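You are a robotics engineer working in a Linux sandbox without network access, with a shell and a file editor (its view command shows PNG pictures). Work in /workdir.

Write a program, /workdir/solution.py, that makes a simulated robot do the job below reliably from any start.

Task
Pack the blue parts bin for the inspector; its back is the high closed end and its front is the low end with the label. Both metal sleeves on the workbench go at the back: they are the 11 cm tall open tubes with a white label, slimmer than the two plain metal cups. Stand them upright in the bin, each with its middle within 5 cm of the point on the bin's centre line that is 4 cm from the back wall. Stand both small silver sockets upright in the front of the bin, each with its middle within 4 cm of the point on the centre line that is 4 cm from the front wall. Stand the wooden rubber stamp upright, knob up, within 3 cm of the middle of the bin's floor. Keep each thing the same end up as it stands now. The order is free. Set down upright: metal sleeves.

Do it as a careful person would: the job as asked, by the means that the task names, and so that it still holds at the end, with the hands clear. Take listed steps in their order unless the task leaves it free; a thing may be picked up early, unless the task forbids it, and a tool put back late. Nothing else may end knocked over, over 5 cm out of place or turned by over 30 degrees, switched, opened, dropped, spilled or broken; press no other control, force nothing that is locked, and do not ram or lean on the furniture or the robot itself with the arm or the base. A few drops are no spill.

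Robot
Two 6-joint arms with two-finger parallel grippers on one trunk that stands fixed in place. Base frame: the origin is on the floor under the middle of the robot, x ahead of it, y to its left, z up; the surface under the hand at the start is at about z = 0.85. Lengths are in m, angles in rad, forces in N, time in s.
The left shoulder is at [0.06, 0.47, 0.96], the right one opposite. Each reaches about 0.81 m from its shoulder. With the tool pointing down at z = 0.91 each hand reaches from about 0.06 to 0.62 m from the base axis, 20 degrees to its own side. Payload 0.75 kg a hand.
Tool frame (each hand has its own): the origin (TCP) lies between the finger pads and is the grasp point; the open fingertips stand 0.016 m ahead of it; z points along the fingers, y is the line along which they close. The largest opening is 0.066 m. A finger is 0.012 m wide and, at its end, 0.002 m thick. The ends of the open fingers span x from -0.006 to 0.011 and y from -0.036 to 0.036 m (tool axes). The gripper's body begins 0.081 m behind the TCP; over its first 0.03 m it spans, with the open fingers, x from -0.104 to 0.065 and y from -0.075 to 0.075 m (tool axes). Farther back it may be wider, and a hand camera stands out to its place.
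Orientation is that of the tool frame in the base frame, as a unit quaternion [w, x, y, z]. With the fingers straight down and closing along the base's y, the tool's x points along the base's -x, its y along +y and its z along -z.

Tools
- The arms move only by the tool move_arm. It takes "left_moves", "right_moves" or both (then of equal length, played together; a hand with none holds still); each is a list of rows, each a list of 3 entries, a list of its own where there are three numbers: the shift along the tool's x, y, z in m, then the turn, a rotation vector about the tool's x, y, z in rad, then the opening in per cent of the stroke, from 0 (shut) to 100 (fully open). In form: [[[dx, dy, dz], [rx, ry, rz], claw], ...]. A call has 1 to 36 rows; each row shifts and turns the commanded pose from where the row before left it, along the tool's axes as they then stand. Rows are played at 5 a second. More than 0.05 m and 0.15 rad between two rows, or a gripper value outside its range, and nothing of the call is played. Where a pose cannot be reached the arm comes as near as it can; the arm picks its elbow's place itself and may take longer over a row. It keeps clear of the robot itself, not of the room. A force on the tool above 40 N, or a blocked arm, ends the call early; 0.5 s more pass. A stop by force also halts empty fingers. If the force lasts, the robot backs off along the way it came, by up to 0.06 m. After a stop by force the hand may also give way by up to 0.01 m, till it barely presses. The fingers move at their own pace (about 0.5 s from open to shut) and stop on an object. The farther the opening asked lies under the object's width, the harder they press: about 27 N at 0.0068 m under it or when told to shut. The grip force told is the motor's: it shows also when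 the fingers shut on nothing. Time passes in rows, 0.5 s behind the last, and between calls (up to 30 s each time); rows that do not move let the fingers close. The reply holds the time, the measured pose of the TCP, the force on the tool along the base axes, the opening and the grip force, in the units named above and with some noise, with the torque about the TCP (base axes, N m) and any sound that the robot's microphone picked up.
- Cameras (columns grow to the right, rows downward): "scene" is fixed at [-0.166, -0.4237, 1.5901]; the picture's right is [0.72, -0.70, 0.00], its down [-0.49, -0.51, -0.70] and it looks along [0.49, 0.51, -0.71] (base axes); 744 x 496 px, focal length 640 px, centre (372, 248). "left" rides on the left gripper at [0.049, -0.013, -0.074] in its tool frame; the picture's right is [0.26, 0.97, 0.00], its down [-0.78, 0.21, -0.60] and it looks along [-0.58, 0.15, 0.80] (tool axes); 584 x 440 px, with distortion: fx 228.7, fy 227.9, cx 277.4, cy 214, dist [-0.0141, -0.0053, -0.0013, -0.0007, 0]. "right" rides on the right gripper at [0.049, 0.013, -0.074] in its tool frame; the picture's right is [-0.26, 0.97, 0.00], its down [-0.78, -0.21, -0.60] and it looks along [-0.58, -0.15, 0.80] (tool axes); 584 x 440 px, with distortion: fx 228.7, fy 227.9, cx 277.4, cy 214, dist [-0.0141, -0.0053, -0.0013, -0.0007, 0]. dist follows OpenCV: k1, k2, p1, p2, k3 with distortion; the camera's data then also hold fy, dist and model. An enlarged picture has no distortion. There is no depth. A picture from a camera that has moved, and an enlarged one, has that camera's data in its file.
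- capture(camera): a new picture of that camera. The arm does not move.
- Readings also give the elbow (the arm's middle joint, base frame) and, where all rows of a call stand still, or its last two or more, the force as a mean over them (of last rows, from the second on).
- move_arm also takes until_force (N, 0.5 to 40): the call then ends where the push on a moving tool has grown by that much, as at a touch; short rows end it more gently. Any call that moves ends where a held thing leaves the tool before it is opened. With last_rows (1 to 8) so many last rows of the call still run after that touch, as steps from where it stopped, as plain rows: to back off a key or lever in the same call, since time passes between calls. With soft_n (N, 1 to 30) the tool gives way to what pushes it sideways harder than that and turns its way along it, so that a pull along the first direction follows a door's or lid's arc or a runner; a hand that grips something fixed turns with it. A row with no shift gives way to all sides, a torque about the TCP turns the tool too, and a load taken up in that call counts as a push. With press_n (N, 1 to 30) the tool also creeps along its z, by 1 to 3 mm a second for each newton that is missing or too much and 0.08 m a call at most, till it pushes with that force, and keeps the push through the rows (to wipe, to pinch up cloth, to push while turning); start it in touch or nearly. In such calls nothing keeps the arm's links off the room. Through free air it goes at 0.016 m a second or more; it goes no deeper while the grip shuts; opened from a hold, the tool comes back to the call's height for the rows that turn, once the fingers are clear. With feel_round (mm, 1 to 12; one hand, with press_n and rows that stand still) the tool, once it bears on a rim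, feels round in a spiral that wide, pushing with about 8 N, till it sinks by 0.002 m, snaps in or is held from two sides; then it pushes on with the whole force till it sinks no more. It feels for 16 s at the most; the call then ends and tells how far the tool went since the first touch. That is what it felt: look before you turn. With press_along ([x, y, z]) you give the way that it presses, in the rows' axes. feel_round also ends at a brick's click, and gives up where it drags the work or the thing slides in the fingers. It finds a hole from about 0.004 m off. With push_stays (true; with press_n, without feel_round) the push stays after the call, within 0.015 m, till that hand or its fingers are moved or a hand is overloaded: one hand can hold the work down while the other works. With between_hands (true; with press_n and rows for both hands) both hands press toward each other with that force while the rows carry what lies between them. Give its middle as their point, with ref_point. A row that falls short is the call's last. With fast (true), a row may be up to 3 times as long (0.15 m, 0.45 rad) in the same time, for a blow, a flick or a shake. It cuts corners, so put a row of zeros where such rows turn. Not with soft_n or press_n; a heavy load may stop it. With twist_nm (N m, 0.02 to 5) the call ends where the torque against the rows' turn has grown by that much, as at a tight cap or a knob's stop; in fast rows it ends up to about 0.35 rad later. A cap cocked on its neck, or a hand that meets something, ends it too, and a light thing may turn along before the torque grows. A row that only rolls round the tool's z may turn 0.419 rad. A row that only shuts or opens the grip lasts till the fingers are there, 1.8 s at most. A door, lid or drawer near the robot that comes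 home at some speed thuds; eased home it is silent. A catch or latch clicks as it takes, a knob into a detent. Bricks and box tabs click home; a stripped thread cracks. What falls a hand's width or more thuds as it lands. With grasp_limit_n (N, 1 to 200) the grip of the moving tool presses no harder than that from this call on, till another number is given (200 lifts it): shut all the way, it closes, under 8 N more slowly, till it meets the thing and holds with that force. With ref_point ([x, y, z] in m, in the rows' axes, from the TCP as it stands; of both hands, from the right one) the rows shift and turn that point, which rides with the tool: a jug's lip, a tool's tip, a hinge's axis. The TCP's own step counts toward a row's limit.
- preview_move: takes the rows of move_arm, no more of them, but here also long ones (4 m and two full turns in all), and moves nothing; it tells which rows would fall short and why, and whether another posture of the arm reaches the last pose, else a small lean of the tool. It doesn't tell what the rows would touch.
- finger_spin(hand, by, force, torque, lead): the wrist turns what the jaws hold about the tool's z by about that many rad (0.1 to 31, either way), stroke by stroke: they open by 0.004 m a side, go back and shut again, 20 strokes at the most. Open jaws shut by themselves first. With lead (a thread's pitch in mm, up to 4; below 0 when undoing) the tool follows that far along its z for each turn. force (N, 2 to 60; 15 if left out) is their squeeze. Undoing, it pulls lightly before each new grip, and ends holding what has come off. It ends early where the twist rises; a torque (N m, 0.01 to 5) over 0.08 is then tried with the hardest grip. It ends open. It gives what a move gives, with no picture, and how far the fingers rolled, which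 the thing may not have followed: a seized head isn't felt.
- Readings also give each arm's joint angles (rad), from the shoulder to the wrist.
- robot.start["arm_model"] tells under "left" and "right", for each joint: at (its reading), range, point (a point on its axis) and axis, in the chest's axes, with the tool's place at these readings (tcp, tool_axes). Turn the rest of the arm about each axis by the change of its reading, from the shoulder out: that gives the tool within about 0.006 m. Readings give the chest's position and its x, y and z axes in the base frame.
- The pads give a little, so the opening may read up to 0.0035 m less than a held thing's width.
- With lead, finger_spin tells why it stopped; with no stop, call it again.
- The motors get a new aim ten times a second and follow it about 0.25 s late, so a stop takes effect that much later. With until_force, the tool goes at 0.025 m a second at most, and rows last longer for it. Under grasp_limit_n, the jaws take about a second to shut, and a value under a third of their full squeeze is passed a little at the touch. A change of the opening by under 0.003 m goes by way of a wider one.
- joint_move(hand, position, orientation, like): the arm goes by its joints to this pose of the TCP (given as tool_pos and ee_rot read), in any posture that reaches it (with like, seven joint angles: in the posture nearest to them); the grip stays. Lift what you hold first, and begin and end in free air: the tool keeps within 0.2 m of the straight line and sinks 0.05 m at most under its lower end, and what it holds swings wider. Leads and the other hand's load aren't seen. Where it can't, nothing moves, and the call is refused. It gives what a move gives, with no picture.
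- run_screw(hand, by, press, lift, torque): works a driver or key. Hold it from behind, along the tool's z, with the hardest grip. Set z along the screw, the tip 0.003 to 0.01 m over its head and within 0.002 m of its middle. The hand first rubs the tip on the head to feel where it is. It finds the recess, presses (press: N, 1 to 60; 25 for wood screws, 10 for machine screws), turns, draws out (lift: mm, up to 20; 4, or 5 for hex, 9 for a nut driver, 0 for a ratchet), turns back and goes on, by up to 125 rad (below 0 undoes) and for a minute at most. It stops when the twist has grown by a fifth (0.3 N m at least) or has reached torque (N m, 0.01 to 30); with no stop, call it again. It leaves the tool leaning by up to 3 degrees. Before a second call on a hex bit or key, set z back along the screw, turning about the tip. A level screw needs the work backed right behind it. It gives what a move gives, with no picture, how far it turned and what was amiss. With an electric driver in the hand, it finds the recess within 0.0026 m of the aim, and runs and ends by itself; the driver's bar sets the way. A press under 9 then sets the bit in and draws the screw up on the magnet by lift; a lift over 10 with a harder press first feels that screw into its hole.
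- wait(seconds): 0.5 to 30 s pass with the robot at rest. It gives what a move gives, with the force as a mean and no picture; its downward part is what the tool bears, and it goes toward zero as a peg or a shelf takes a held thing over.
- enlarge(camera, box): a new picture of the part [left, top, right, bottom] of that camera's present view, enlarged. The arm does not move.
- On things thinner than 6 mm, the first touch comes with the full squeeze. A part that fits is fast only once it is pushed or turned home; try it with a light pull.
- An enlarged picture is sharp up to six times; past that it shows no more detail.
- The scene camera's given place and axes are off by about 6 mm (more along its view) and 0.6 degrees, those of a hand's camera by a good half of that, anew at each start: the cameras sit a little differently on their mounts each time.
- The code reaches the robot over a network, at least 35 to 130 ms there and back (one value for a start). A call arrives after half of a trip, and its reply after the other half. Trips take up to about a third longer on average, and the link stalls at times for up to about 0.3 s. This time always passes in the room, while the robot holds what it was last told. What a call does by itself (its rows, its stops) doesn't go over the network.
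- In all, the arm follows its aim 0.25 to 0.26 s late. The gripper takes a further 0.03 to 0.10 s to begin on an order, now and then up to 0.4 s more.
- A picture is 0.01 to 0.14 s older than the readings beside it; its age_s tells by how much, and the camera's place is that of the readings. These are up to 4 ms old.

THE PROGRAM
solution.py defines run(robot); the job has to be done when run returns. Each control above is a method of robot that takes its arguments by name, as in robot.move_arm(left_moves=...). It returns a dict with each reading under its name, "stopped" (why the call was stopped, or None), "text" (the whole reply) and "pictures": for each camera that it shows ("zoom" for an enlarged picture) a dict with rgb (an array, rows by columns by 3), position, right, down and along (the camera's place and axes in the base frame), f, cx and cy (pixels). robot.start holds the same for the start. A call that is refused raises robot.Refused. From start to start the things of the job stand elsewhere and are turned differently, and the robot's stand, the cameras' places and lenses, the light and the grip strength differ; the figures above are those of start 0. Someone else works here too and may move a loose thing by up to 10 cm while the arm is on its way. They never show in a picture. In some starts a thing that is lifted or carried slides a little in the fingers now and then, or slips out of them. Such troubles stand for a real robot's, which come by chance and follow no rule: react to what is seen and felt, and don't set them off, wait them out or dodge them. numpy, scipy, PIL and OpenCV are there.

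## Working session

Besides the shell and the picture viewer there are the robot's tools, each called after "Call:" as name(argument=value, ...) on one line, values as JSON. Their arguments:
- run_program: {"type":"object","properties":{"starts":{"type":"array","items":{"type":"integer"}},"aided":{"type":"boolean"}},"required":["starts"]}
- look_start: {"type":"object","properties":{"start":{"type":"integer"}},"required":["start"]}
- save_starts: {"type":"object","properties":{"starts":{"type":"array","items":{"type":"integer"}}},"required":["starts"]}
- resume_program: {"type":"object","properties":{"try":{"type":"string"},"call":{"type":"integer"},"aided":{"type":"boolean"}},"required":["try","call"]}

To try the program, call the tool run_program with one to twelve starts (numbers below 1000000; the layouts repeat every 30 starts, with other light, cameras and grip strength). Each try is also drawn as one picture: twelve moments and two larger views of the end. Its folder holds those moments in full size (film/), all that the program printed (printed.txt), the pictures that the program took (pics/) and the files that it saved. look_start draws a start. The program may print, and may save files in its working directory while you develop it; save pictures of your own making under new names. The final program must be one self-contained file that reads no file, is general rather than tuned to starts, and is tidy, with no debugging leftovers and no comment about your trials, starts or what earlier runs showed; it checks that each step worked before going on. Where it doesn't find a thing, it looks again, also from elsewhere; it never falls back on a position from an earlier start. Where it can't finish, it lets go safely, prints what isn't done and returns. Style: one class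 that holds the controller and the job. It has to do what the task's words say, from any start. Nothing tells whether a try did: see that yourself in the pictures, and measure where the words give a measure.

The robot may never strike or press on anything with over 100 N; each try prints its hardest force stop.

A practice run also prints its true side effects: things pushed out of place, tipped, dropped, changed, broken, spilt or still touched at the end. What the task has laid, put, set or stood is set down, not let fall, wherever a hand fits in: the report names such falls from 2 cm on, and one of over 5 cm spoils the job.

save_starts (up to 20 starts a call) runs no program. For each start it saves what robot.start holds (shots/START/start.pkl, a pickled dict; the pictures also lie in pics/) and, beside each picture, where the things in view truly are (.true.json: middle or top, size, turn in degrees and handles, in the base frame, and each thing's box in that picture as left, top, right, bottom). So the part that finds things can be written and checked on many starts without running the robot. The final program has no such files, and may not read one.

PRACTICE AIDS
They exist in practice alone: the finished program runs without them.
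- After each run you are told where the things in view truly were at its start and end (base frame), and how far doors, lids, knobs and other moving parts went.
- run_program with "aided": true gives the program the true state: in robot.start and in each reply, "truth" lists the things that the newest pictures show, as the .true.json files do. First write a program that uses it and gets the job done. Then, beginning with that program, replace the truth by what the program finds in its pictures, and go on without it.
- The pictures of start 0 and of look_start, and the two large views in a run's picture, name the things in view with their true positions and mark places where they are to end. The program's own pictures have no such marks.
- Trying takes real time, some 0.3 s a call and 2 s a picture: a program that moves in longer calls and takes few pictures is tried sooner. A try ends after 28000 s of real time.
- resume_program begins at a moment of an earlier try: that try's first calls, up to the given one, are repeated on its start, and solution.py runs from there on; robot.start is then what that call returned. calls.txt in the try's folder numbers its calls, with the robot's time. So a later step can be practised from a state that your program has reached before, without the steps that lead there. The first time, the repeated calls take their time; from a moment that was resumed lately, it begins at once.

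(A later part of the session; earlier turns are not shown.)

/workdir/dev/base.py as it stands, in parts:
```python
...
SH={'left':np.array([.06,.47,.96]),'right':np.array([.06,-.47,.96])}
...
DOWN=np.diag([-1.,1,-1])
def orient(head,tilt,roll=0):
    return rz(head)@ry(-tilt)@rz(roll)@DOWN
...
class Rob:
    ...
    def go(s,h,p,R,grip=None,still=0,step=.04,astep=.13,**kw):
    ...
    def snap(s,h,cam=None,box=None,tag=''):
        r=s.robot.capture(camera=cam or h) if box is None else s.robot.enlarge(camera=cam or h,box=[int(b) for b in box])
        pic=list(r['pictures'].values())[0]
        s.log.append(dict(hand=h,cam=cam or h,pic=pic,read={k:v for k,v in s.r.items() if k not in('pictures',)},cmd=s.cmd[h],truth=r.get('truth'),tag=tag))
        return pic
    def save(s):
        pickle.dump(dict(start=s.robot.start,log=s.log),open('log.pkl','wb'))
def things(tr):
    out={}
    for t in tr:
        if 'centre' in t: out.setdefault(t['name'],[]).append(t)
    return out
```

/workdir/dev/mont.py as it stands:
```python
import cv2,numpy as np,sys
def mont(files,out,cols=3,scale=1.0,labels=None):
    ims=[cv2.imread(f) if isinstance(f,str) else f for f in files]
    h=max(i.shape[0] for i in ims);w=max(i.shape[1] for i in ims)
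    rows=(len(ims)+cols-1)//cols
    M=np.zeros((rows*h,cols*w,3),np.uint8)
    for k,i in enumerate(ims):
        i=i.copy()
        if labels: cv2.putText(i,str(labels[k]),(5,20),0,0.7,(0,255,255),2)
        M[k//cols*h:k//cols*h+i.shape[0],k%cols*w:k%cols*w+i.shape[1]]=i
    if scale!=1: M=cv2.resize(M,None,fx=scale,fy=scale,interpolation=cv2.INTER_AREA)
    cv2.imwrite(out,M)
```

Call:
run_program(starts=[0,5,7], aided=true)

```text
start 0: the program ran to its end; ended at 183 s after 139 calls; force stops 0; side effects: none; picture: runs/004_start0/film.png
truly, at the start (base frame, m): socket middle [0.301, 0.086, 0.864], turned 42.0 degrees; parts bin top [0.38, -0.078, 0.854], turned -91.0 degrees; socket middle [0.294, -0.328, 0.864], turned 147.0 degrees; rubber stamp middle [0.305, 0.172, 0.889], turned -90.0 degrees; metal sleeve middle [0.406, 0.083, 0.905], turned -95.0 degrees; metal sleeve middle [0.316, -0.236, 0.905], turned 72.0 degrees; parts bin middle [0.38, -0.078, 0.912], turned -91.0 degrees; scouring pad middle [0.545, -0.255, 0.855]; filter housing middle [0.605, 0.165, 0.995], turned -86.0 degrees; filter bowl middle [0.54, 0.375, 0.91], turned -90.0 degrees; dust cap middle [0.57, -0.53, 0.858], turned -90.0 degrees; sander trigger middle [0.751, -0.293, 0.902], turned to -0.0 degrees (shut 0.0, open 6.0); belt sander middle [0.669, -0.332, 0.868], turned -90.0 degrees; filter bowl middle [0.65, 0.39, 0.91], turned -90.0 degrees
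truly, at the end (base frame, m): socket middle [0.301, 0.086, 0.864], turned 42.0 degrees; parts bin top [0.38, -0.078, 0.854], turned -91.0 degrees; socket middle [0.294, -0.328, 0.864], turned 147.0 degrees; rubber stamp middle [0.305, 0.172, 0.889], turned -90.0 degrees; metal sleeve middle [0.406, 0.083, 0.905], turned -95.0 degrees; metal sleeve middle [0.316, -0.236, 0.905], turned 72.0 degrees; dust cap middle [0.57, -0.53, 0.858], turned -90.0 degrees
truly, parts that move: sander trigger turns from 0 (shut) to 6 (open) degrees: -0 at the start, -0 to -0 on the way, -0 at the end
 d 0.476 []
    [-1.08   0.143  1.532  0.148  0.844  1.687] [1.243, 0.197, 0.0, 1.342, -0.36, 1.201, 0.003]
166.3 left cmd [0.305 0.038 1.039] err [-36.4 -41.   25.5] [-24.1  28.5  76. ] F [6.2, -17.4, 5.2] T [0.35, 0.19, 0.12] gap 0.0661 0.1 d 0.473 []
167.5 left cmd [0.305 0.038 1.039] err [-36.8 -41.   25.6] [-24.3  28.4  76.1] F [6.0, -15.2, 4.3] T [0.34, 0.16, 0.09] gap 0.0661 0.1 d 0.473 []
    [-1.022  0.144  1.545 -0.1    0.95  -0.785] [1.244, 0.171, 0.0, 1.461, -0.284, 0.955, 2.663]
170.7 left cmd [0.356 0.069 1.103] err [-104.8   10.7  -11.8] [-25.1  29.1  75.9] F [5.3, -14.8, 5.1] T [-0.18, -0.18, 0.02] gap 0.0661 0.1 d 0.536 []
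171.8 left cmd [0.356 0.069 1.103] err [-104.6   11.1  -12. ] [-25.   29.1  75.9] F [4.9, -13.2, 3.9] T [-0.05, -0.07, -0.01] gap 0.0661 0.1 d 0.536 []
    [-0.89   0.238  1.165 -0.111  1.363  0.732] [1.134, -0.117, 0.0, 1.716, -0.058, 0.96, 1.019]
173.5 left cmd [0.21  0.033 1.126] err [ 54.9 -45.7  64.6] [-26.2  29.5  73.8] F [-4.2, 16.1, -10.2] T [-0.28, -0.03, -0.08] gap 0.0661 0.0 d 0.507 ['left hand out of reach, approached as far as the arm can: row 4 (row 4: the arm is stretched; short by 0.017 m and 0.035 rad)']
174.7 left cmd [0.21  0.033 1.126] err [ 55.  -45.5  67.2] [-26.7  29.8  73.7] F [-4.4, 14.3, -10.2] T [-0.34, -0.07, -0.05] gap 0.0661 0.0 d 0.507 []
    [-1.36   0.066  1.357  0.291  1.286 -0.033] [1.246, 0.564, 0.0, 0.319, -0.209, 1.829, 1.262]
176.3 left cmd [ 0.28  -0.007  1.052] err [ 26.9 -10.8  26.5] [-24.2  29.3  74.3] F [8.3, -18.7, 4.5] T [0.15, 0.03, 0.01] gap 0.0661 0.2 d 0.516 []
177.5 left cmd [ 0.28  -0.007  1.052] err [ 26.8 -10.3  25.9] [-24.3  29.4  74.2] F [7.1, -19.2, 6.7] T [0.4, 0.12, 0.06] gap 0.0661 0.0 d 0.516 []
    [-1.114  0.274  1.298 -0.069  1.121  0.556] [1.131, 0.241, 0.0, 1.323, -0.098, 0.951, 0.986]
179.5 left cmd [0.407 0.014 1.072] err [-90.2  85.  -47.1] [-25.   29.3  73.3] F [8.5, -12.9, 2.3] T [0.31, 0.15, -0.13] gap 0.0661 0.1 d 0.584 []
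180.6 left cmd [0.407 0.014 1.072] err [-89.6  86.5 -47.9] [-25.   29.6  73.6] F [9.0, -12.7, 3.6] T [0.31, 0.2, -0.09] gap 0.0661 0.1 d 0.584 []
    [-0.889  0.569  0.74  -0.089  1.471  0.076] [0.915, -0.03, 0.0, 1.838, 0.159, 0.77, 1.302]
183.2 left cmd [0.27 0.47 1.12] err [-296.9 -345.8  -19.2] [-28.7  18.6  61.1] F [2.1, 2.6, -8.8] T [-0.28, 0.16, -0.08] gap 0.0661 0.1 d 0.417 ['left hand out of reach, approached as far as the arm can: row 9 (row 9: joint 6 at its end (1 is at the shoulder); short by 0.007 m and 0.017 rad)']

start 5: the program ran to its end; ended at 171 s after 139 calls; force stops 0; side effects: none; picture: runs/004_start5/film.png
truly, at the start (base frame, m): socket middle [0.276, 0.055, 0.864], turned -124.0 degrees; parts bin top [0.348, -0.124, 0.854], turned 88.0 degrees; socket middle [0.29, -0.387, 0.864], turned -111.0 degrees; rubber stamp middle [0.391, 0.224, 0.889], turned -90.0 degrees; metal sleeve middle [0.425, 0.05, 0.905], turned -5.0 degrees; metal sleeve middle [0.345, -0.318, 0.905], turned 1.0 degrees; parts bin middle [0.348, -0.124, 0.912], turned 88.0 degrees; scouring pad middle [0.545, -0.305, 0.855]; filter housing middle [0.605, 0.115, 0.995], turned -86.0 degrees; filter bowl middle [0.54, 0.325, 0.91], turned -90.0 degrees
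truly, at the end (base frame, m): socket middle [0.276, 0.055, 0.864], turned -124.0 degrees; parts bin top [0.348, -0.124, 0.854], turned 88.0 degrees; socket middle [0.29, -0.387, 0.864], turned -111.0 degrees; rubber stamp middle [0.391, 0.224, 0.889], turned -90.0 degrees; metal sleeve middle [0.425, 0.05, 0.905], turned -5.0 degrees; metal sleeve middle [0.345, -0.318, 0.905], turned 1.0 degrees; parts bin middle [0.348, -0.124, 0.912], turned 88.0 degrees; filter bowl middle [0.54, 0.325, 0.91], turned -90.0 degrees
  0.501] [1.147, 0.646, 0.0, 0.808, 0.033, 1.237, -0.499]
146.6 left cmd [ 0.164 -0.021  1.088] err [ -0.3  -2.2 -17.6] [ 1.8 -0.2 -0.8] F [2.1, -13.6, 0.3] T [-0.34, 0.09, -0.26] gap 0.0662 0.0 d 0.500 []
147.6 left cmd [ 0.164 -0.021  1.088] err [ -0.5  -1.9 -17.3] [ 1.8 -0.2 -0.7] F [1.6, -11.1, -1.5] T [-0.38, 0.11, -0.24] gap 0.0662 0.0 d 0.500 []
    [-1.545  0.174  1.396  0.526  1.147 -2.   ] [1.545, 0.195, 0.0, 1.415, -0.527, 1.131, 1.993]
149.7 left cmd [0.193 0.221 1.11 ] err [ 3.3 -0.7 -1.7] [ 0.4 -0.2 -0.4] F [5.1, -8.2, 6.9] T [-0.21, -0.26, 0.16] gap 0.0662 0.0 d 0.363 []
150.8 left cmd [0.193 0.221 1.11 ] err [ 3.   0.2 -2.1] [ 0.4  0.1 -0.2] F [4.5, -9.3, 5.0] T [-0.26, -0.31, 0.21] gap 0.0662 0.0 d 0.363 []
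    [-0.868 -0.591  2.054 -0.33   1.177 -0.747] [0.857, -0.578, 0.0, 2.049, 0.335, 1.183, 0.73]
152.2 left cmd [0.274 0.118 1.077] err [-2.7  5.1 -4.1] [ 0.5  0.7 -0.2] F [-6.2, 11.4, -5.6] T [0.32, 0.38, -0.06] gap 0.0662 0.1 d 0.427 []
153.3 left cmd [0.274 0.118 1.077] err [-1.6  3.7 -4.3] [ 0.5  0.6 -0.3] F [-7.0, 10.7, -4.5] T [0.32, 0.36, -0.07] gap 0.0662 0.2 d 0.427 []
    [-0.95  -0.149  1.774 -0.186  1.013 -0.721] [0.944, -0.152, 0.0, 1.789, 0.195, 1.018, 0.707]
157.6 left cmd [ 0.167 -0.     1.033] err [ 0.6  4.6 -2.5] [0.2 0.2 0.2] F [0.1, 10.8, -1.1] T [0.39, 0.07, 0.26] gap 0.0662 0.0 d 0.451 []
158.7 left cmd [ 0.167 -0.     1.033] err [-0.1  4.1 -2.1] [ 0.2 -0.1  0. ] F [-1.3, 9.8, 0.2] T [0.37, 0.1, 0.28] gap 0.0662 0.0 d 0.451 []
    [-1.525  0.114  1.66   0.556  0.943  0.572] [1.525, 0.106, 0.0, 1.677, -0.56, 0.941, -0.567]
161.2 left cmd [ 0.323 -0.011  1.087] err [-3.3  1.7 -4.7] [ 0.8 -0.2 -0.8] F [-10.8, 19.5, -11.0] T [-0.25, -0.28, 0.0] gap 0.0662 0.2 d 0.558 []
162.2 left cmd [ 0.323 -0.011  1.087] err [-3.1  1.7 -4.4] [ 0.6  0.  -0.6] F [-10.0, 17.4, -9.5] T [-0.03, -0.1, 0.0] gap 0.0662 0.2 d 0.558 []
    [-1.061  0.39   0.999 -0.027  1.322  0.282] [1.065, 0.384, 0.0, 1.023, 0.026, 1.314, -0.293]
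164.9 left cmd [0.192 0.127 1.126] err [ 1.3 -4.1 -5.5] [ 0.8  0.5 -0. ] F [5.2, -13.1, 6.5] T [-0.39, -0.03, -0.01] gap 0.0662 0.0 d 0.470 []
166.0 left cmd [0.192 0.127 1.126] err [ 1.  -3.2 -6.3] [ 1.1  0.1 -0.3] F [5.2, -13.4, 7.9] T [-0.06, 0.12, 0.0] gap 0.0662 0.2 d 0.470 []
    [-1.258 -0.158  1.561  0.101  1.439  1.273] [1.258, -0.138, 0.0, 1.555, -0.105, 1.442, -1.279]
170.7 left cmd [0.27 0.47 1.12] err [ 0.5  1.4 -2.5] [-0.3  0.1 -0.9] F [-7.7, -0.1, -11.4] T [0.05, -0.39, 0.01] gap 0.0662 0.1 d 0.417 []

start 7: the program ran to its end; ended at 182 s after 139 calls; force stops 0; side effects: parts bin was pushed out of place; picture: runs/004_start7/film.png
truly, at the start (base frame, m): socket middle [0.272, 0.126, 0.864], turned -1.0 degrees; parts bin top [0.323, -0.046, 0.854], turned 10.0 degrees; socket middle [0.263, -0.23, 0.864], turned 126.0 degrees; rubber stamp middle [0.306, 0.349, 0.889], turned -90.0 degrees; metal sleeve middle [0.366, 0.133, 0.905], turned -99.0 degrees; metal sleeve middle [0.358, -0.229, 0.905], turned 176.0 degrees; parts bin middle [0.323, -0.046, 0.912], turned 10.0 degrees; scouring pad middle [0.545, -0.205, 0.855]; filter housing middle [0.605, 0.215, 0.995], turned -86.0 degrees
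truly, at the end (base frame, m): socket middle [0.272, 0.126, 0.864], turned -1.0 degrees; parts bin top [0.217, -0.112, 0.854], turned -3.0 degrees; socket middle [0.262, -0.239, 0.864], turned 127.0 degrees; rubber stamp middle [0.306, 0.349, 0.889], turned -90.0 degrees; metal sleeve middle [0.366, 0.133, 0.905], turned -99.0 degrees; metal sleeve middle [0.424, -0.238, 0.905], turned 170.0 degrees; parts bin middle [0.217, -0.112, 0.912], turned -3.0 degrees; filter bowl middle [0.54, 0.425, 0.91], turned -90.0 degrees; sponge middle [0.54, 0.57, 0.866]; filter bowl middle [0.65, 0.44, 0.91], turned -90.0 degrees
truly, parts that move: sander trigger turns from 0 (shut) to 6 (open) degrees: -0 at the start, -0 to -0 on the way, -0 at the end
  [-1.006  0.298  1.138  0.094  1.512 -0.051] [1.012, 0.316, 0.0, 1.168, -0.093, 1.496, 0.056]
154.0 left cmd [0.191 0.049 1.108] err [ -1.3  -1.8 -16.5] [ 1.8  0.7 -0.5] F [1.4, -9.1, -0.9] T [-0.28, 0.02, -0.11] gap 0.0659 0.1 d 0.522 []
155.1 left cmd [0.191 0.049 1.108] err [ -1.7  -1.7 -15.8] [ 1.6  0.5 -0.2] F [3.3, -11.9, 0.9] T [-0.26, 0.06, -0.09] gap 0.0659 0.1 d 0.522 []
    [-1.401  0.149  1.264  0.295  1.536 -1.053] [1.405, 0.166, 0.0, 1.29, -0.291, 1.522, 1.058]
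157.3 left cmd [0.179 0.002 1.119] err [-1.5  2.4 -3.5] [ 0.6  0.3 -0.4] F [0.2, 3.5, 0.7] T [0.28, 0.16, 0.05] gap 0.0659 0.1 d 0.528 []
158.4 left cmd [0.179 0.002 1.119] err [-1.9  1.5 -3.4] [ 0.3  0.3 -0.4] F [-0.1, 0.6, 1.3] T [0.32, 0.17, 0.0] gap 0.0659 0.0 d 0.528 []
    [-1.414  0.17   1.223  0.231  1.354 -2.047] [1.415, 0.166, 0.0, 1.237, -0.225, 1.349, 2.044]
163.9 left cmd [0.171 0.152 1.121] err [-1.1 -1.8 -5.9] [0.7 0.6 0.3] F [0.8, -13.1, 8.4] T [0.28, 0.21, 0.11] gap 0.0659 0.0 d 0.442 []
164.9 left cmd [0.171 0.152 1.121] err [-1.1 -1.5 -6.2] [0.8 0.6 0.2] F [1.6, -12.8, 7.0] T [0.28, 0.21, 0.14] gap 0.0659 0.0 d 0.442 []
    [-1.425 -0.259  1.704  0.329  1.427  1.012] [1.426, -0.246, 0.0, 1.709, -0.325, 1.426, -1.007]
169.0 left cmd [0.223 0.077 1.061] err [-1.5  2.3  2.4] [-0.   0.3 -0.1] F [0.9, -2.0, 6.8] T [0.32, 0.16, 0.12] gap 0.0659 0.0 d 0.409 []
170.1 left cmd [0.223 0.077 1.061] err [-1.4  2.2  1.8] [-0.   0.3 -0.1] F [0.3, -0.9, 6.2] T [0.28, 0.18, 0.1] gap 0.0659 0.0 d 0.409 []
    [-1.306 -0.136  1.858  0.37   0.863 -1.116] [1.306, -0.143, 0.0, 1.857, -0.36, 0.869, 1.108]
173.9 left cmd [0.203 0.057 1.094] err [-1.2  3.3 -3.2] [0.4 0.5 0.3] F [-5.5, 18.2, -11.4] T [-0.27, 0.04, 0.0] gap 0.0659 0.1 d 0.553 []
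175.0 left cmd [0.203 0.057 1.094] err [-1.1  3.2 -3. ] [0.4 0.5 0.2] F [-5.3, 18.9, -11.9] T [-0.32, 0.03, 0.01] gap 0.0659 0.0 d 0.553 []
    [-1.266  0.312  1.037  0.064  1.819  1.054] [1.264, 0.305, 0.0, 1.058, -0.058, 1.815, -1.052]
177.1 left cmd [0.335 0.011 1.104] err [-4.4  1.8 -5.9] [ 1.   0.9 -0.4] F [-11.0, 20.6, -11.0] T [0.23, 0.24, -0.03] gap 0.0659 0.1 d 0.571 []
178.2 left cmd [0.335 0.011 1.104] err [-3.9  1.4 -5.6] [ 0.8  0.7 -0.4] F [-10.7, 18.9, -10.6] T [0.26, 0.26, -0.01] gap 0.0659 0.1 d 0.571 []
    [-1.066  0.416  0.883  0.095  1.486  0.543] [1.07, 0.414, 0.0, 0.902, -0.091, 1.489, -0.546]
181.6 left cmd [0.27 0.47 1.12] err [ 2.   0.1 -4.3] [-0.5  0.8 -0.2] F [10.1, -1.5, 7.0] T [0.08, -0.32, 0.0] gap 0.0659 0.0 d 0.417 []
```

```bash
cd /workdir; for s in 0 5 7; do echo == $s; grep -n "\['" runs/004_start$s/printed.txt | cut -c1-400 | head -4; done; grep -v '^  ' runs/004_start7/printed.txt | awk 'NR%2==0' | cut -c1-120 | head -26
```

```text
== 0
75:106.1 left cmd [0.336 0.032 1.129] err [  3.6 -18.9 -68.5] [ 38.7 -33.9 -81.4] F [9.4, -18.7, 5.2] T [0.41, 0.08, -0.04] gap 0.0661 0.2 d 0.518 ['left hand out of reach, approached as far as the arm can: row 12 (row 12: joint 6 at its end (1 is at the shoulder); short by 0.003 m and 0.122 rad)']
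78:108.2 left cmd [ 0.344 -0.01   1.027] err [-2.5 24.3 32.9] [  44.3  -70.9 -137.4] F [-0.4, 1.0, -6.9] T [-0.23, -0.29, -0.14] gap 0.0661 0.1 d 0.517 ['left hand out of reach, approached as far as the arm can: row 1 (row 1: joint 6 at its end (1 is at the shoulder); short by 0.011 m and 0.122 rad)']
81:110.5 left cmd [ 0.33  -0.036  1.052] err [13.1 51.7  9.1] [-24.9  29.3  76.9] F [-0.3, -1.8, -3.1] T [-0.18, -0.29, -0.15] gap 0.0661 0.1 d 0.557 ['left hand out of reach, approached as far as the arm can: row 1 (row 1: joint 6 at its end (1 is at the shoulder); short by 0.003 m and 0.122 rad)']
117:154.2 left cmd [0.278 0.194 1.119] err [-163.8 -143.3   22.6] [-24.4  27.5  75.7] F [1.5, -0.5, -8.3] T [-0.25, 0.17, -0.26] gap 0.0661 0.1 d 0.409 ['left hand out of reach, approached as far as the arm can: row 15 (row 15: joint 6 at its end (1 is at the shoulder); short by 0.004 m and 0.035 rad)']
== 5
11:19.8 right cmd [ 0.292 -0.147  1.084] err [  2.6   6.4 -20.3] [  2.7   4.9 -80.8] F [-6.3, -8.9, -9.4] T [0.26, -0.16, -0.04] gap 0.0661 0.1 d 0.505 ['right hand out of reach, approached as far as the arm can: row 14 (row 14: joint 6 at its end (1 is at the shoulder); short by 0.001 m and 0.122 rad)']
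14:21.8 right cmd [ 0.217 -0.234  1.092] err [ 76.6  94.5 -26.5] [-47.2 -23.9 151.8] F [-6.5, -9.6, -9.4] T [0.38, -0.1, -0.06] gap 0.0661 0.1 d 0.344 ['right hand out of reach, approached as far as the arm can: row 1 (row 1: joint 6 at its end (1 is at the shoulder); short by 0.005 m and 0.122 rad)']
17:23.7 right cmd [ 0.282 -0.178  1.088] err [ 10.2  39.7 -22.3] [ 4.7 -2.9 84.8] F [5.0, 6.4, 4.3] T [-0.19, 0.26, 0.03] gap 0.0661 0.1 d 0.499 ['right hand out of reach, approached as far as the arm can: row 1 (row 1: joint 6 at its end (1 is at the shoulder); short by 0.006 m and 0.105 rad)']
20:25.7 right cmd [ 0.187 -0.253  1.122] err [105.2 114.5 -56. ] [  0.4  37.6 -84.1] F [1.8, 0.6, 0.6] T [0.05, 0.12, 0.01] gap 0.0661 0.0 d 0.359 ['right hand out of reach, approached as far as the arm can: row 1 (row 1: joint 6 at its end (1 is at the shoulder); short by 0.006 m and 0.122 rad)']
== 7
50:70.0 right cmd [ 0.274 -0.14   1.045] err [ 28.2  39.8 -10.8] [-20.2 -28.6  52. ] F [9.7, 13.4, 5.3] T [-0.32, 0.13, 0.11] gap 0.0659 0.0 d 0.361 ['right hand out of reach, approached as far as the arm can: row 15 (row 15: joint 6 at its end (1 is at the shoulder); short by 0.003 m and 0.07 rad)']
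53:71.9 right cmd [ 0.321 -0.025  1.078] err [-18.9 -75.4 -44.5] [  24.6   29.9 -119.2] F [10.4, 13.8, 4.6] T [-0.4, 0.2, 0.17] gap 0.0659 0.1 d 0.593 ['right hand out of reach, approached as far as the arm can: row 1 (row 1: joint 6 at its end (1 is at the shoulder); short by 0.006 m and 0.122 rad)']
56:73.8 right cmd [ 0.206 -0.122  1.12 ] err [ 96.   21.1 -86.7] [ 24.6  38.  -84.8] F [7.6, 11.3, 1.8] T [-0.23, 0.03, 0.08] gap 0.0659 0.1 d 0.466 ['right hand out of reach, approached as far as the arm can: row 1 (row 1: joint 6 at its end (1 is at the shoulder); short by 0.031 m and 0.122 rad)']
71:92.9 right cmd [ 0.27 -0.5   1.12] err [-269.9  327.4  -95.7] [ 30.6  32.6 -68.7] F [1.5, -2.5, -9.8] T [0.35, 0.13, 0.01] gap 0.0662 0.0 d 0.418 ['right hand out of reach, approached as far as the arm can: row 12 (row 12: joint 6 at its end (1 is at the shoulder); short by 0.011 m and 0.035 rad)']
3.4 left cmd [0.27 0.47 1.12] err [ 3.7 -1.9 -3.4] [-0.5  0.8 -0.2] F [10.6, 0.4, 8.0] T [-0.12, -0.33, 0.0] gap 0.0659 
6.9 right cmd [ 0.27 -0.5   1.12] err [ 5.   2.2 -0.4] [0.5 0.5 0.2] F [10.4, -1.3, 7.4] T [-0.05, -0.37, -0.05] gap 0.0
12.4 right cmd [ 0.267 -0.11   1.045] err [-1.1 -2.3 -1.3] [-0.4  0.  -0.6] F [-7.9, -14.7, -8.3] T [0.36, -0.16, -0.04]
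17.6 right cmd [ 0.289 -0.132  1.097] err [ -0.9   2.1 -14.6] [-1.6  1.4  0.4] F [0.1, 0.8, -8.9] T [0.37, -0.16, 0.04] 
23.5 right cmd [ 0.306 -0.19   1.043] err [ 0.6 -0.1  4. ] [ 0.3 -0.6  0.4] F [1.0, 2.6, 5.6] T [0.09, -0.32, -0.24] gap
28.2 right cmd [ 0.32  -0.082  1.054] err [-0.6 -3.  -2.7] [-0.2 -0.1  0.4] F [-11.6, -17.2, -10.2] T [0.31, -0.33, 0.01
31.8 right cmd [ 0.208 -0.177  1.117] err [ 3.8  3.5 -6.3] [-0.8  0.3  0.4] F [7.4, 11.7, 6.1] T [0.32, -0.25, 0.05] gap
35.7 right cmd [ 0.186 -0.048  1.125] err [-0.7 -1.7 -2.7] [-0.7 -0.1 -0.6] F [-6.4, -17.7, -13.5] T [0.35, -0.16, -0.07
40.0 right cmd [ 0.265 -0.105  1.089] err [ 0.   1.9 -9.4] [-1.4  0.7  0.3] F [8.6, 13.7, 6.4] T [-0.21, 0.22, 0.05] gap
43.0 right cmd [ 0.31  -0.074  1.109] err [  1.1   3.1 -13. ] [-1.3  1.  -0. ] F [6.5, 10.8, 4.0] T [-0.18, 0.07, -0.02]
46.9 right cmd [ 0.184 -0.15   1.117] err [ 0.8  3.4 -5.4] [-0.5  0.1 -0.1] F [3.7, 13.4, 5.7] T [0.39, -0.02, 0.1] gap 
51.0 right cmd [ 0.325 -0.099  1.073] err [-1.7  0.  -2. ] [-0.1  0.1  0. ] F [-12.1, -16.9, -10.5] T [0.37, -0.17, -0.0
54.2 right cmd [ 0.217 -0.057  1.079] err [  3.3   1.5 -12.9] [-1.9  0.4  0.1] F [4.0, 8.3, -0.6] T [-0.04, -0.04, 0.02]
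57.5 right cmd [ 0.375 -0.169  1.045] err [  1.1   2.1 -10. ] [-1.1  1.   0.7] F [11.9, 12.2, 5.3] T [-0.34, 0.21, 0.08]
60.2 right cmd [ 0.302 -0.172  1.032] err [ 1.9  1.8 -8. ] [-1.1  0.7  0.2] F [7.5, 9.1, -0.1] T [0.24, -0.25, 0.03] gap
63.0 right cmd [ 0.246 -0.199  1.067] err [ 0.6  1.1 -4.2] [-0.5  0.4  0. ] F [8.5, 8.1, 6.2] T [-0.32, 0.27, 0.16] gap 
66.3 right cmd [ 0.343 -0.036  1.044] err [-1.3 -1.7 -2.2] [-0.3  0.2 -0.2] F [-7.8, -15.7, -6.8] T [0.38, -0.11, 0.08] 
71.0 right cmd [ 0.274 -0.14   1.045] err [ 28.1  39.5 -11. ] [-20.2 -28.5  52.1] F [9.2, 13.3, 3.5] T [-0.28, 0.07, 0.1
73.0 right cmd [ 0.321 -0.025  1.078] err [-19.  -75.6 -44.6] [  24.6   29.9 -119.2] F [8.4, 13.0, 4.1] T [-0.41, 0.19, 
74.9 right cmd [ 0.206 -0.122  1.12 ] err [ 96.   20.7 -86.8] [ 24.6  38.  -84.9] F [7.5, 10.8, 1.7] T [-0.24, 0.04, 0.0
79.7 right cmd [ 0.33  -0.111  1.021] err [ -32.6   -5.8 -106.1] [ 30.5  40.1 -84.3] F [-1.8, 3.4, 33.7] T [-2.03, 0.67,
82.4 right cmd [ 0.211 -0.024  1.113] err [184.6 -71.  -92.7] [ 25.7  38.6 -84.6] F [-9.9, -6.3, -3.0] T [-0.06, -0.16, 
85.5 right cmd [ 0.248 -0.264  1.046] err [-96.6 171.8 -73.2] [ 25.9  38.1 -84.6] F [3.7, 13.8, 0.4] T [0.37, 0.01, 0.07
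89.8 right cmd [ 0.302 -0.064  1.097] err [  47.4  -92.5 -144.7] [ 25.7  39.2 -85.1] F [-11.6, -3.7, -0.2] T [0.04, -0.1
97.5 left cmd [0.215 0.143 1.097] err [-0.9  6.2 -4. ] [0.8 0.1 0.3] F [-3.3, 9.4, -5.9] T [0.32, 0.02, 0.05] gap 0.0659
100.2 left cmd [0.285 0.061 1.094] err [-4.   5.2 -5. ] [0.3 0.3 0.2] F [-8.4, 13.3, -9.1] T [-0.14, -0.2, 0.07] gap 0.0
```

```bash
cd /workdir; cat > dev/cam.py <<'E'
import numpy as np, cv2
from scipy.spatial.transform import Rotation as Rot
class Cam:
    def __init__(s,pic):
        s.rgb=pic['rgb']; s.p=np.array(pic['position'],float)
        M=np.array([pic['right'],pic['down'],pic['along']],float).T
        u,_,v=np.linalg.svd(M); s.R=u@v
        s.f=np.array([pic['f'],pic.get('fy',pic['f'])]); s.c=np.array([pic['cx'],pic['cy']])-.5
        s.k=np.array(pic.get('dist',[0]*5),float)
        s.p0,s.R0=s.p.copy(),s.R.copy()
    def proj(s,X,p=None,R=None):
        Y=(np.asarray(X)-(s.p if p is None else p))@(s.R if R is None else R)
        z=np.maximum(Y[...,2],1e-3); x=np.clip(Y[...,0]/z,-1.8,1.8);y=np.clip(Y[...,1]/z,-1.5,1.5)
        k1,k2,p1,p2,k3=s.k; r=x*x+y*y; g=1+k1*r+k2*r*r+k3*r**3
        return np.stack([x*g+2*p1*x*y+p2*(r+2*x*x),y*g+p1*(r+2*y*y)+2*p2*x*y],-1)*s.f+s.c
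    def ray(s,uv):
        t=(np.asarray(uv,float)-s.c)/s.f; x,y=t[...,0].copy(),t[...,1].copy();k1,k2,p1,p2,k3=s.k
        for _ in range(10):
            r=x*x+y*y; g=1+k1*r+k2*r*r+k3*r**3
            x,y=(t[...,0]-2*p1*x*y-p2*(r+2*x*x))/g,(t[...,1]-p1*(r+2*y*y)-2*p2*x*y)/g
        return np.stack([x,y,np.ones_like(x)],-1)@s.R.T
    def onz(s,uv,z):
        d=s.ray(uv); return s.p+d*((z-s.p[2])/d[...,2])[...,None]
def line(a,b,n=12): return np.linspace(np.array(a,float),np.array(b,float),n)
def binframe(t):
    a=np.radians(t['yaw']+90); return np.array([*t['centre'][:2],.85]),Rot.from_rotvec([0,0,a]).as_matrix()
def draw(im,uv,col,k=1): cv2.polylines(im,[(((uv+.5)*k-.5)*16).astype(np.int32)],False,col,1,cv2.LINE_AA,4)
def circ(c,r,n=40):
    a=np.linspace(0,2*np.pi,n); return np.array(c)+r*np.stack([np.cos(a),np.sin(a),0*a],1)
E
cat > dev/v1.py <<'E'
import sys,pickle; sys.path.insert(0,'dev')
from cam import *; from mont import *; from base import things
D=pickle.load(open('runs/004_start0/log.pkl','rb')); T=things(D['start']['truth'])
o,B=binframe(T['parts bin'][0]); ims=[]
for e in [D['log'][i] for i in (1,2,3,4,23,24)]:
    c=Cam(e['pic']); im=c.rgb[...,::-1].copy()
    for z in (0,.125):
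        P=np.array([[1,1],[1,-1],[-1,-1],[-1,1],[1,1]])*[.1135,.071]
        for a,b in zip(P,P[1:]): draw(im,c.proj(o+line([*a,z],[*b,z])@B.T),(0,255,0))
    for t in T['metal sleeve']: draw(im,c.proj(circ([*t['centre'][:2],.96],.029)),(0,255,0))
    for t in T['socket']: draw(im,c.proj(circ([*t['centre'][:2],.878],.009)),(0,255,0))
    ims.append(im)
mont(ims,'dev/a.jpg',3,1)
E
python3 dev/v1.py
```

```text
(no output)
```

View /workdir/dev/a.jpg

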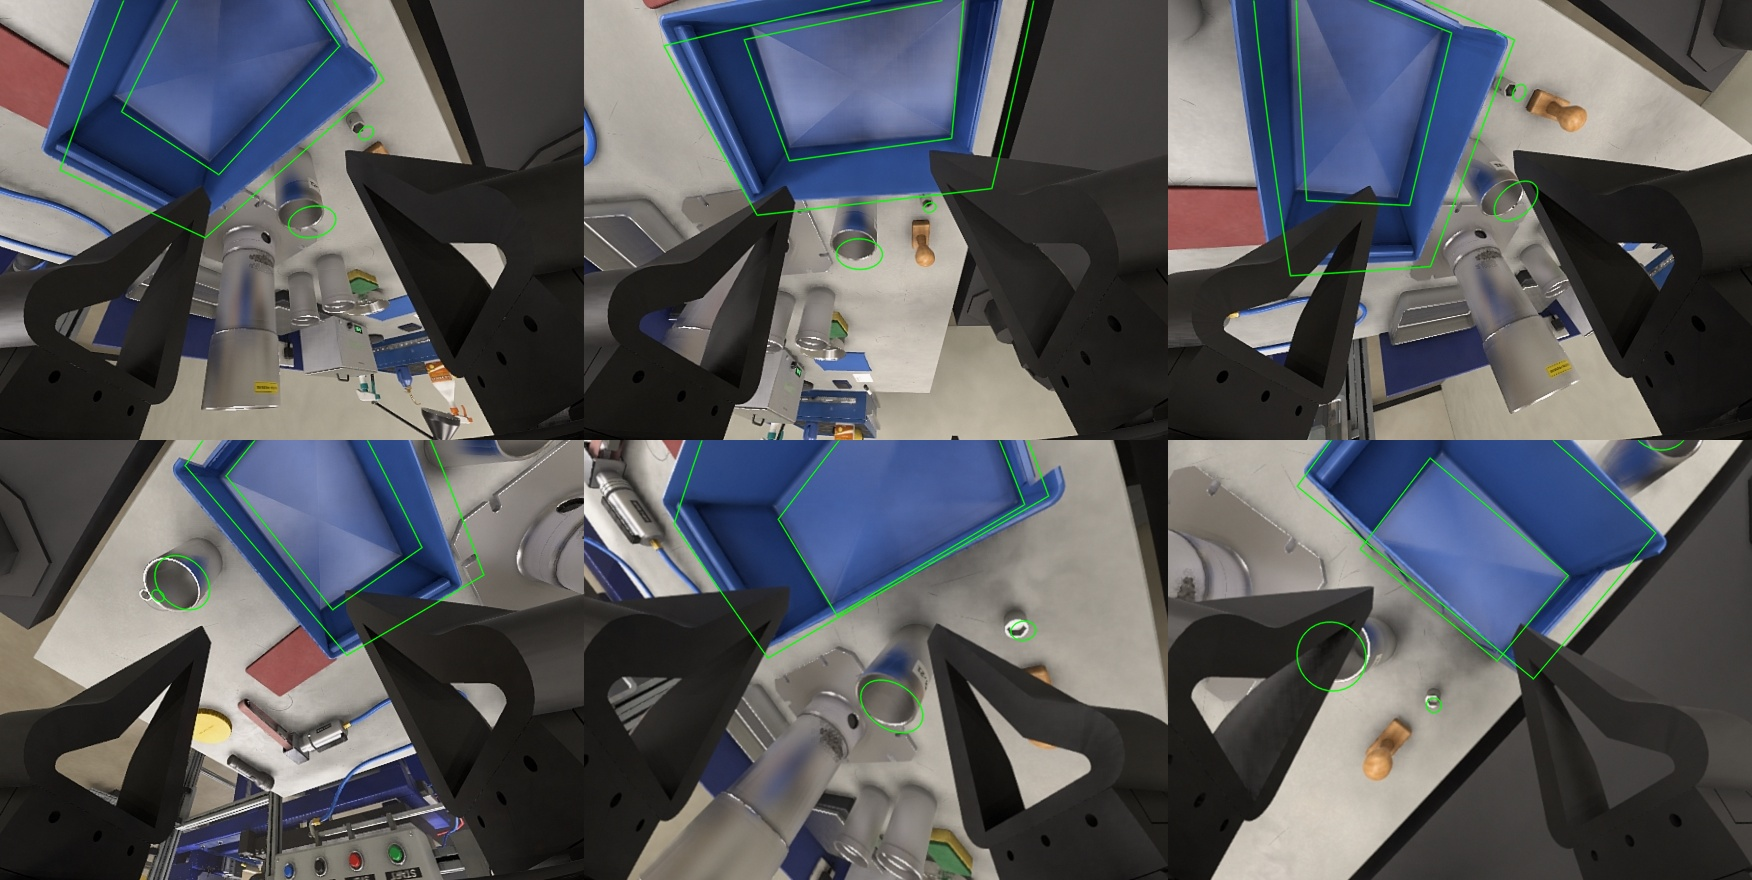

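```bash
cd /workdir; cat > solution.py <<'E'
import sys; sys.path.insert(0,'/workdir/dev')
from base import *
from cam import *
def run(robot):
    s=Rob(robot); T=things(robot.start['truth']); o,B=binframe(T['parts bin'][0])
    c=Cam(robot.start['pictures']['scene'])
    def zoom(P,h='left',m=5):
        uv=c.proj(P); lo=np.clip(uv.min(0)-m,0,[743,495]);hi=np.clip(uv.max(0)+m,0,[743,495])
        if (hi-lo).min()>10: s.snap(h,'scene',[*lo,*hi])
    park={'left':[.27,.47,1.12],'right':[.27,-.5,1.12]}
    for h in SH:
        s.go(h,s.cmd[h][0]*[1,1,0]+[0,0,1.1],DOWN); s.go(h,park[h],DOWN)
    box=lambda a,b,c_:np.array([[x,y,z] for x in a for y in b for z in c_])
    zoom(o+box((-.118,.118),(-.075,.075),(0,.125))@B.T)
    zoom(o+box((-.118,-.08),(-.075,.075),(.04,.125))@B.T)
    zoom(o+box((.118,.08),(-.075,.075),(.08,.125))@B.T)
    if c.p[0]>.5:
        h='right'; p=np.array([.28,-.12,1.10])
        v=c.p-(p+[-.04,0,.04]); head=np.arctan2(v[1],v[0]); el=np.arctan2(v[2],np.hypot(*v[:2]))
        for roll,g in ((0,100),(0,0),(np.pi/2,30),(0,30),(-np.pi/2,30)):
            s.go(h,p,orient(head,el,roll),g,still=3)
            R=s.cmd[h][1]; zoom(p+box((-.105,.07),(-.08,.08),(-.13,.02))@R.T,h)
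    s.save()
E
```

```text
(no output)
```

Call:
run_program(starts=[22,1], aided=true)

```text
start 22: the program ran to its end; ended at 24 s after 17 calls; force stops 0; side effects: none; picture: runs/005_start22/film.png
truly, at the start (base frame, m): socket middle [0.289, 0.053, 0.864], turned -82.0 degrees; parts bin top [0.338, -0.133, 0.854], turned -33.0 degrees; socket middle [0.271, -0.377, 0.864], turned -44.0 degrees; rubber stamp middle [0.402, 0.304, 0.889], turned -90.0 degrees; metal sleeve middle [0.432, 0.057, 0.905], turned 82.0 degrees; metal sleeve middle [0.334, -0.383, 0.905], turned 162.0 degrees; parts bin middle [0.338, -0.133, 0.912], turned -33.0 degrees; filter housing middle [0.605, 0.165, 0.995], turned -86.0 degrees; scouring pad middle [0.545, -0.255, 0.855]; filter bowl middle [0.54, 0.375, 0.91], turned -90.0 degrees
truly, at the end (base frame, m): socket middle [0.289, 0.053, 0.864], turned -82.0 degrees; parts bin top [0.338, -0.133, 0.854], turned -33.0 degrees; socket middle [0.271, -0.377, 0.864], turned -44.0 degrees; rubber stamp middle [0.402, 0.304, 0.889], turned -90.0 degrees; metal sleeve middle [0.432, 0.057, 0.905], turned 82.0 degrees; metal sleeve middle [0.334, -0.383, 0.905], turned 162.0 degrees; parts bin middle [0.338, -0.133, 0.912], turned -33.0 degrees; filter bowl middle [0.54, 0.375, 0.91], turned -90.0 degrees; sponge middle [0.54, 0.52, 0.866]; scouring pad middle [0.545, -0.255, 0.855]; filter bowl middle [0.65, 0.39, 0.91], turned -90.0 degrees
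1.0 left cmd [0.283 0.062 1.1  ] err [-0.8  1.7 -2.7] [ 0.1  0.  -0.1] F [-10.6, 17.4, -12.2] T [-0.22, -0.14, 0.0] gap 0.066 0.0 d 0.576 []
3.7 left cmd [0.27 0.47 1.12] err [ 2.1 -0.9 -1.6] [-0.3  0.7 -0.2] F [9.5, -0.6, 5.8] T [0.04, -0.41, 0.05] gap 0.066 0.1 d 0.417 []
4.7 right cmd [ 0.314 -0.277  1.1  ] err [ 2.   1.  -8.5] [-1.   1.1 -0.1] F [13.5, 10.4, 9.9] T [-0.22, 0.26, -0.01] gap 0.0661 0.1 d 0.466 []
6.5 right cmd [ 0.27 -0.5   1.12] err [ 3.8  2.9 -6. ] [0.3 0.5 0.1] F [12.0, -1.3, 8.2] T [0.0, -0.46, -0.05] gap 0.0661 0.1 d 0.418 []
9.9 right cmd [ 0.28 -0.12  1.1 ] err [-3.1 -3.2 -7. ] [-0.9  0.5 -0. ] F [-3.8, -12.1, -7.4] T [-0.33, 0.27, -0.05] gap 0.0661 0.0 d 0.480 []
11.8 right cmd [ 0.28 -0.12  1.1 ] err [-2.4 -1.9 -5.9] [-0.6 -0.1 -0.1] F [-2.9, -9.7, -5.7] T [0.13, 0.08, 0.06] gap 0.0 22.7 d 0.480 []
15.7 right cmd [ 0.28 -0.12  1.1 ] err [-1.1 -1.3 -5.9] [-0.6  0.2 -0.5] F [-0.5, -1.2, 2.1] T [-0.37, 0.29, -0.14] gap 0.02 0.0 d 0.480 []
19.6 right cmd [ 0.28 -0.12  1.1 ] err [-1.3 -0.8 -5.6] [-0.8 -0.   0.1] F [-1.2, -3.5, -0.6] T [-0.3, 0.22, -0.07] gap 0.02 0.1 d 0.480 []
23.4 right cmd [ 0.28 -0.12  1.1 ] err [-1.2 -0.8 -5.4] [-0.7  0.1  0.1] F [-3.9, -6.2, -3.9] T [-0.15, 0.02, -0.02] gap 0.02 0.1 d 0.480 []

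start 1: the program ran to its end; ended at 7 s after 7 calls; force stops 0; side effects: none; picture: runs/005_start1/film.png
truly, at the start (base frame, m): socket middle [0.28, 0.109, 0.864], turned -162.0 degrees; parts bin top [0.359, -0.063, 0.854], turned -97.0 degrees; socket middle [0.3, -0.267, 0.864], turned 6.0 degrees; rubber stamp middle [0.327, 0.203, 0.889], turned -90.0 degrees; metal sleeve middle [0.396, 0.14, 0.905], turned 73.0 degrees; metal sleeve middle [0.376, -0.319, 0.905], turned 2.0 degrees; parts bin middle [0.359, -0.063, 0.912], turned -97.0 degrees; scouring pad middle [0.545, -0.255, 0.855]; filter housing middle [0.605, 0.165, 0.995], turned -86.0 degrees; filter bowl middle [0.54, 0.375, 0.91], turned -90.0 degrees; sander trigger middle [0.751, -0.293, 0.902], turned to -0.0 degrees (shut 0.0, open 6.0); dust cap middle [0.57, -0.53, 0.858], turned -90.0 degrees; belt sander middle [0.669, -0.332, 0.868], turned -90.0 degrees
truly, at the end (base frame, m): socket middle [0.28, 0.109, 0.864], turned -162.0 degrees; parts bin top [0.359, -0.063, 0.854], turned -97.0 degrees; socket middle [0.3, -0.267, 0.864], turned 6.0 degrees; rubber stamp middle [0.327, 0.203, 0.889], turned -90.0 degrees; metal sleeve middle [0.396, 0.14, 0.905], turned 73.0 degrees; metal sleeve middle [0.376, -0.319, 0.905], turned 2.0 degrees; filter bowl middle [0.54, 0.375, 0.91], turned -90.0 degrees; sponge middle [0.54, 0.52, 0.866]; dust cap middle [0.57, -0.53, 0.858], turned -90.0 degrees; filter bowl middle [0.65, 0.39, 0.91], turned -90.0 degrees
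truly, parts that move: sander trigger turns from 0 (shut) to 6 (open) degrees: -0 at the start, -0 to -0 on the way, -0 at the end
1.0 left cmd [0.344 0.082 1.1  ] err [ 0.1  0.3 -2.7] [ 0.2  0.3 -0.2] F [-15.1, 21.7, -14.8] T [-0.2, -0.12, -0.06] gap 0.0659 0.1 d 0.588 []
3.6 left cmd [0.27 0.47 1.12] err [ 5.2  0.9 -0.7] [-0.3  0.5 -0.2] F [10.0, -0.7, 7.9] T [0.09, -0.35, 0.06] gap 0.0659 0.1 d 0.417 []
4.6 right cmd [ 0.363 -0.209  1.1  ] err [-2.2 -1.8 -4.9] [-0.3  0.5  0.1] F [-10.4, -8.8, -8.5] T [0.23, -0.15, 0.03] gap 0.0661 0.1 d 0.525 []
6.8 right cmd [ 0.27 -0.5   1.12] err [ 5.   0.4 -4.2] [0.2 0.6 0.3] F [11.1, -0.9, 6.6] T [-0.1, -0.32, -0.02] gap 0.0661 0.1 d 0.418 []
```

```bash
cd /workdir; python3 -c "
import sys,glob; sys.path.insert(0,'dev')
from mont import *
a=sorted(glob.glob('runs/005_start22/pics/*zoom.png'));b=sorted(glob.glob('runs/005_start1/pics/*zoom.png'))
mont(a[:3]+b,'dev/a.jpg',3,0.9); mont(a[3:6]+a[7:],'dev/b.jpg',2,1)
"
```

```text
(no output)
```

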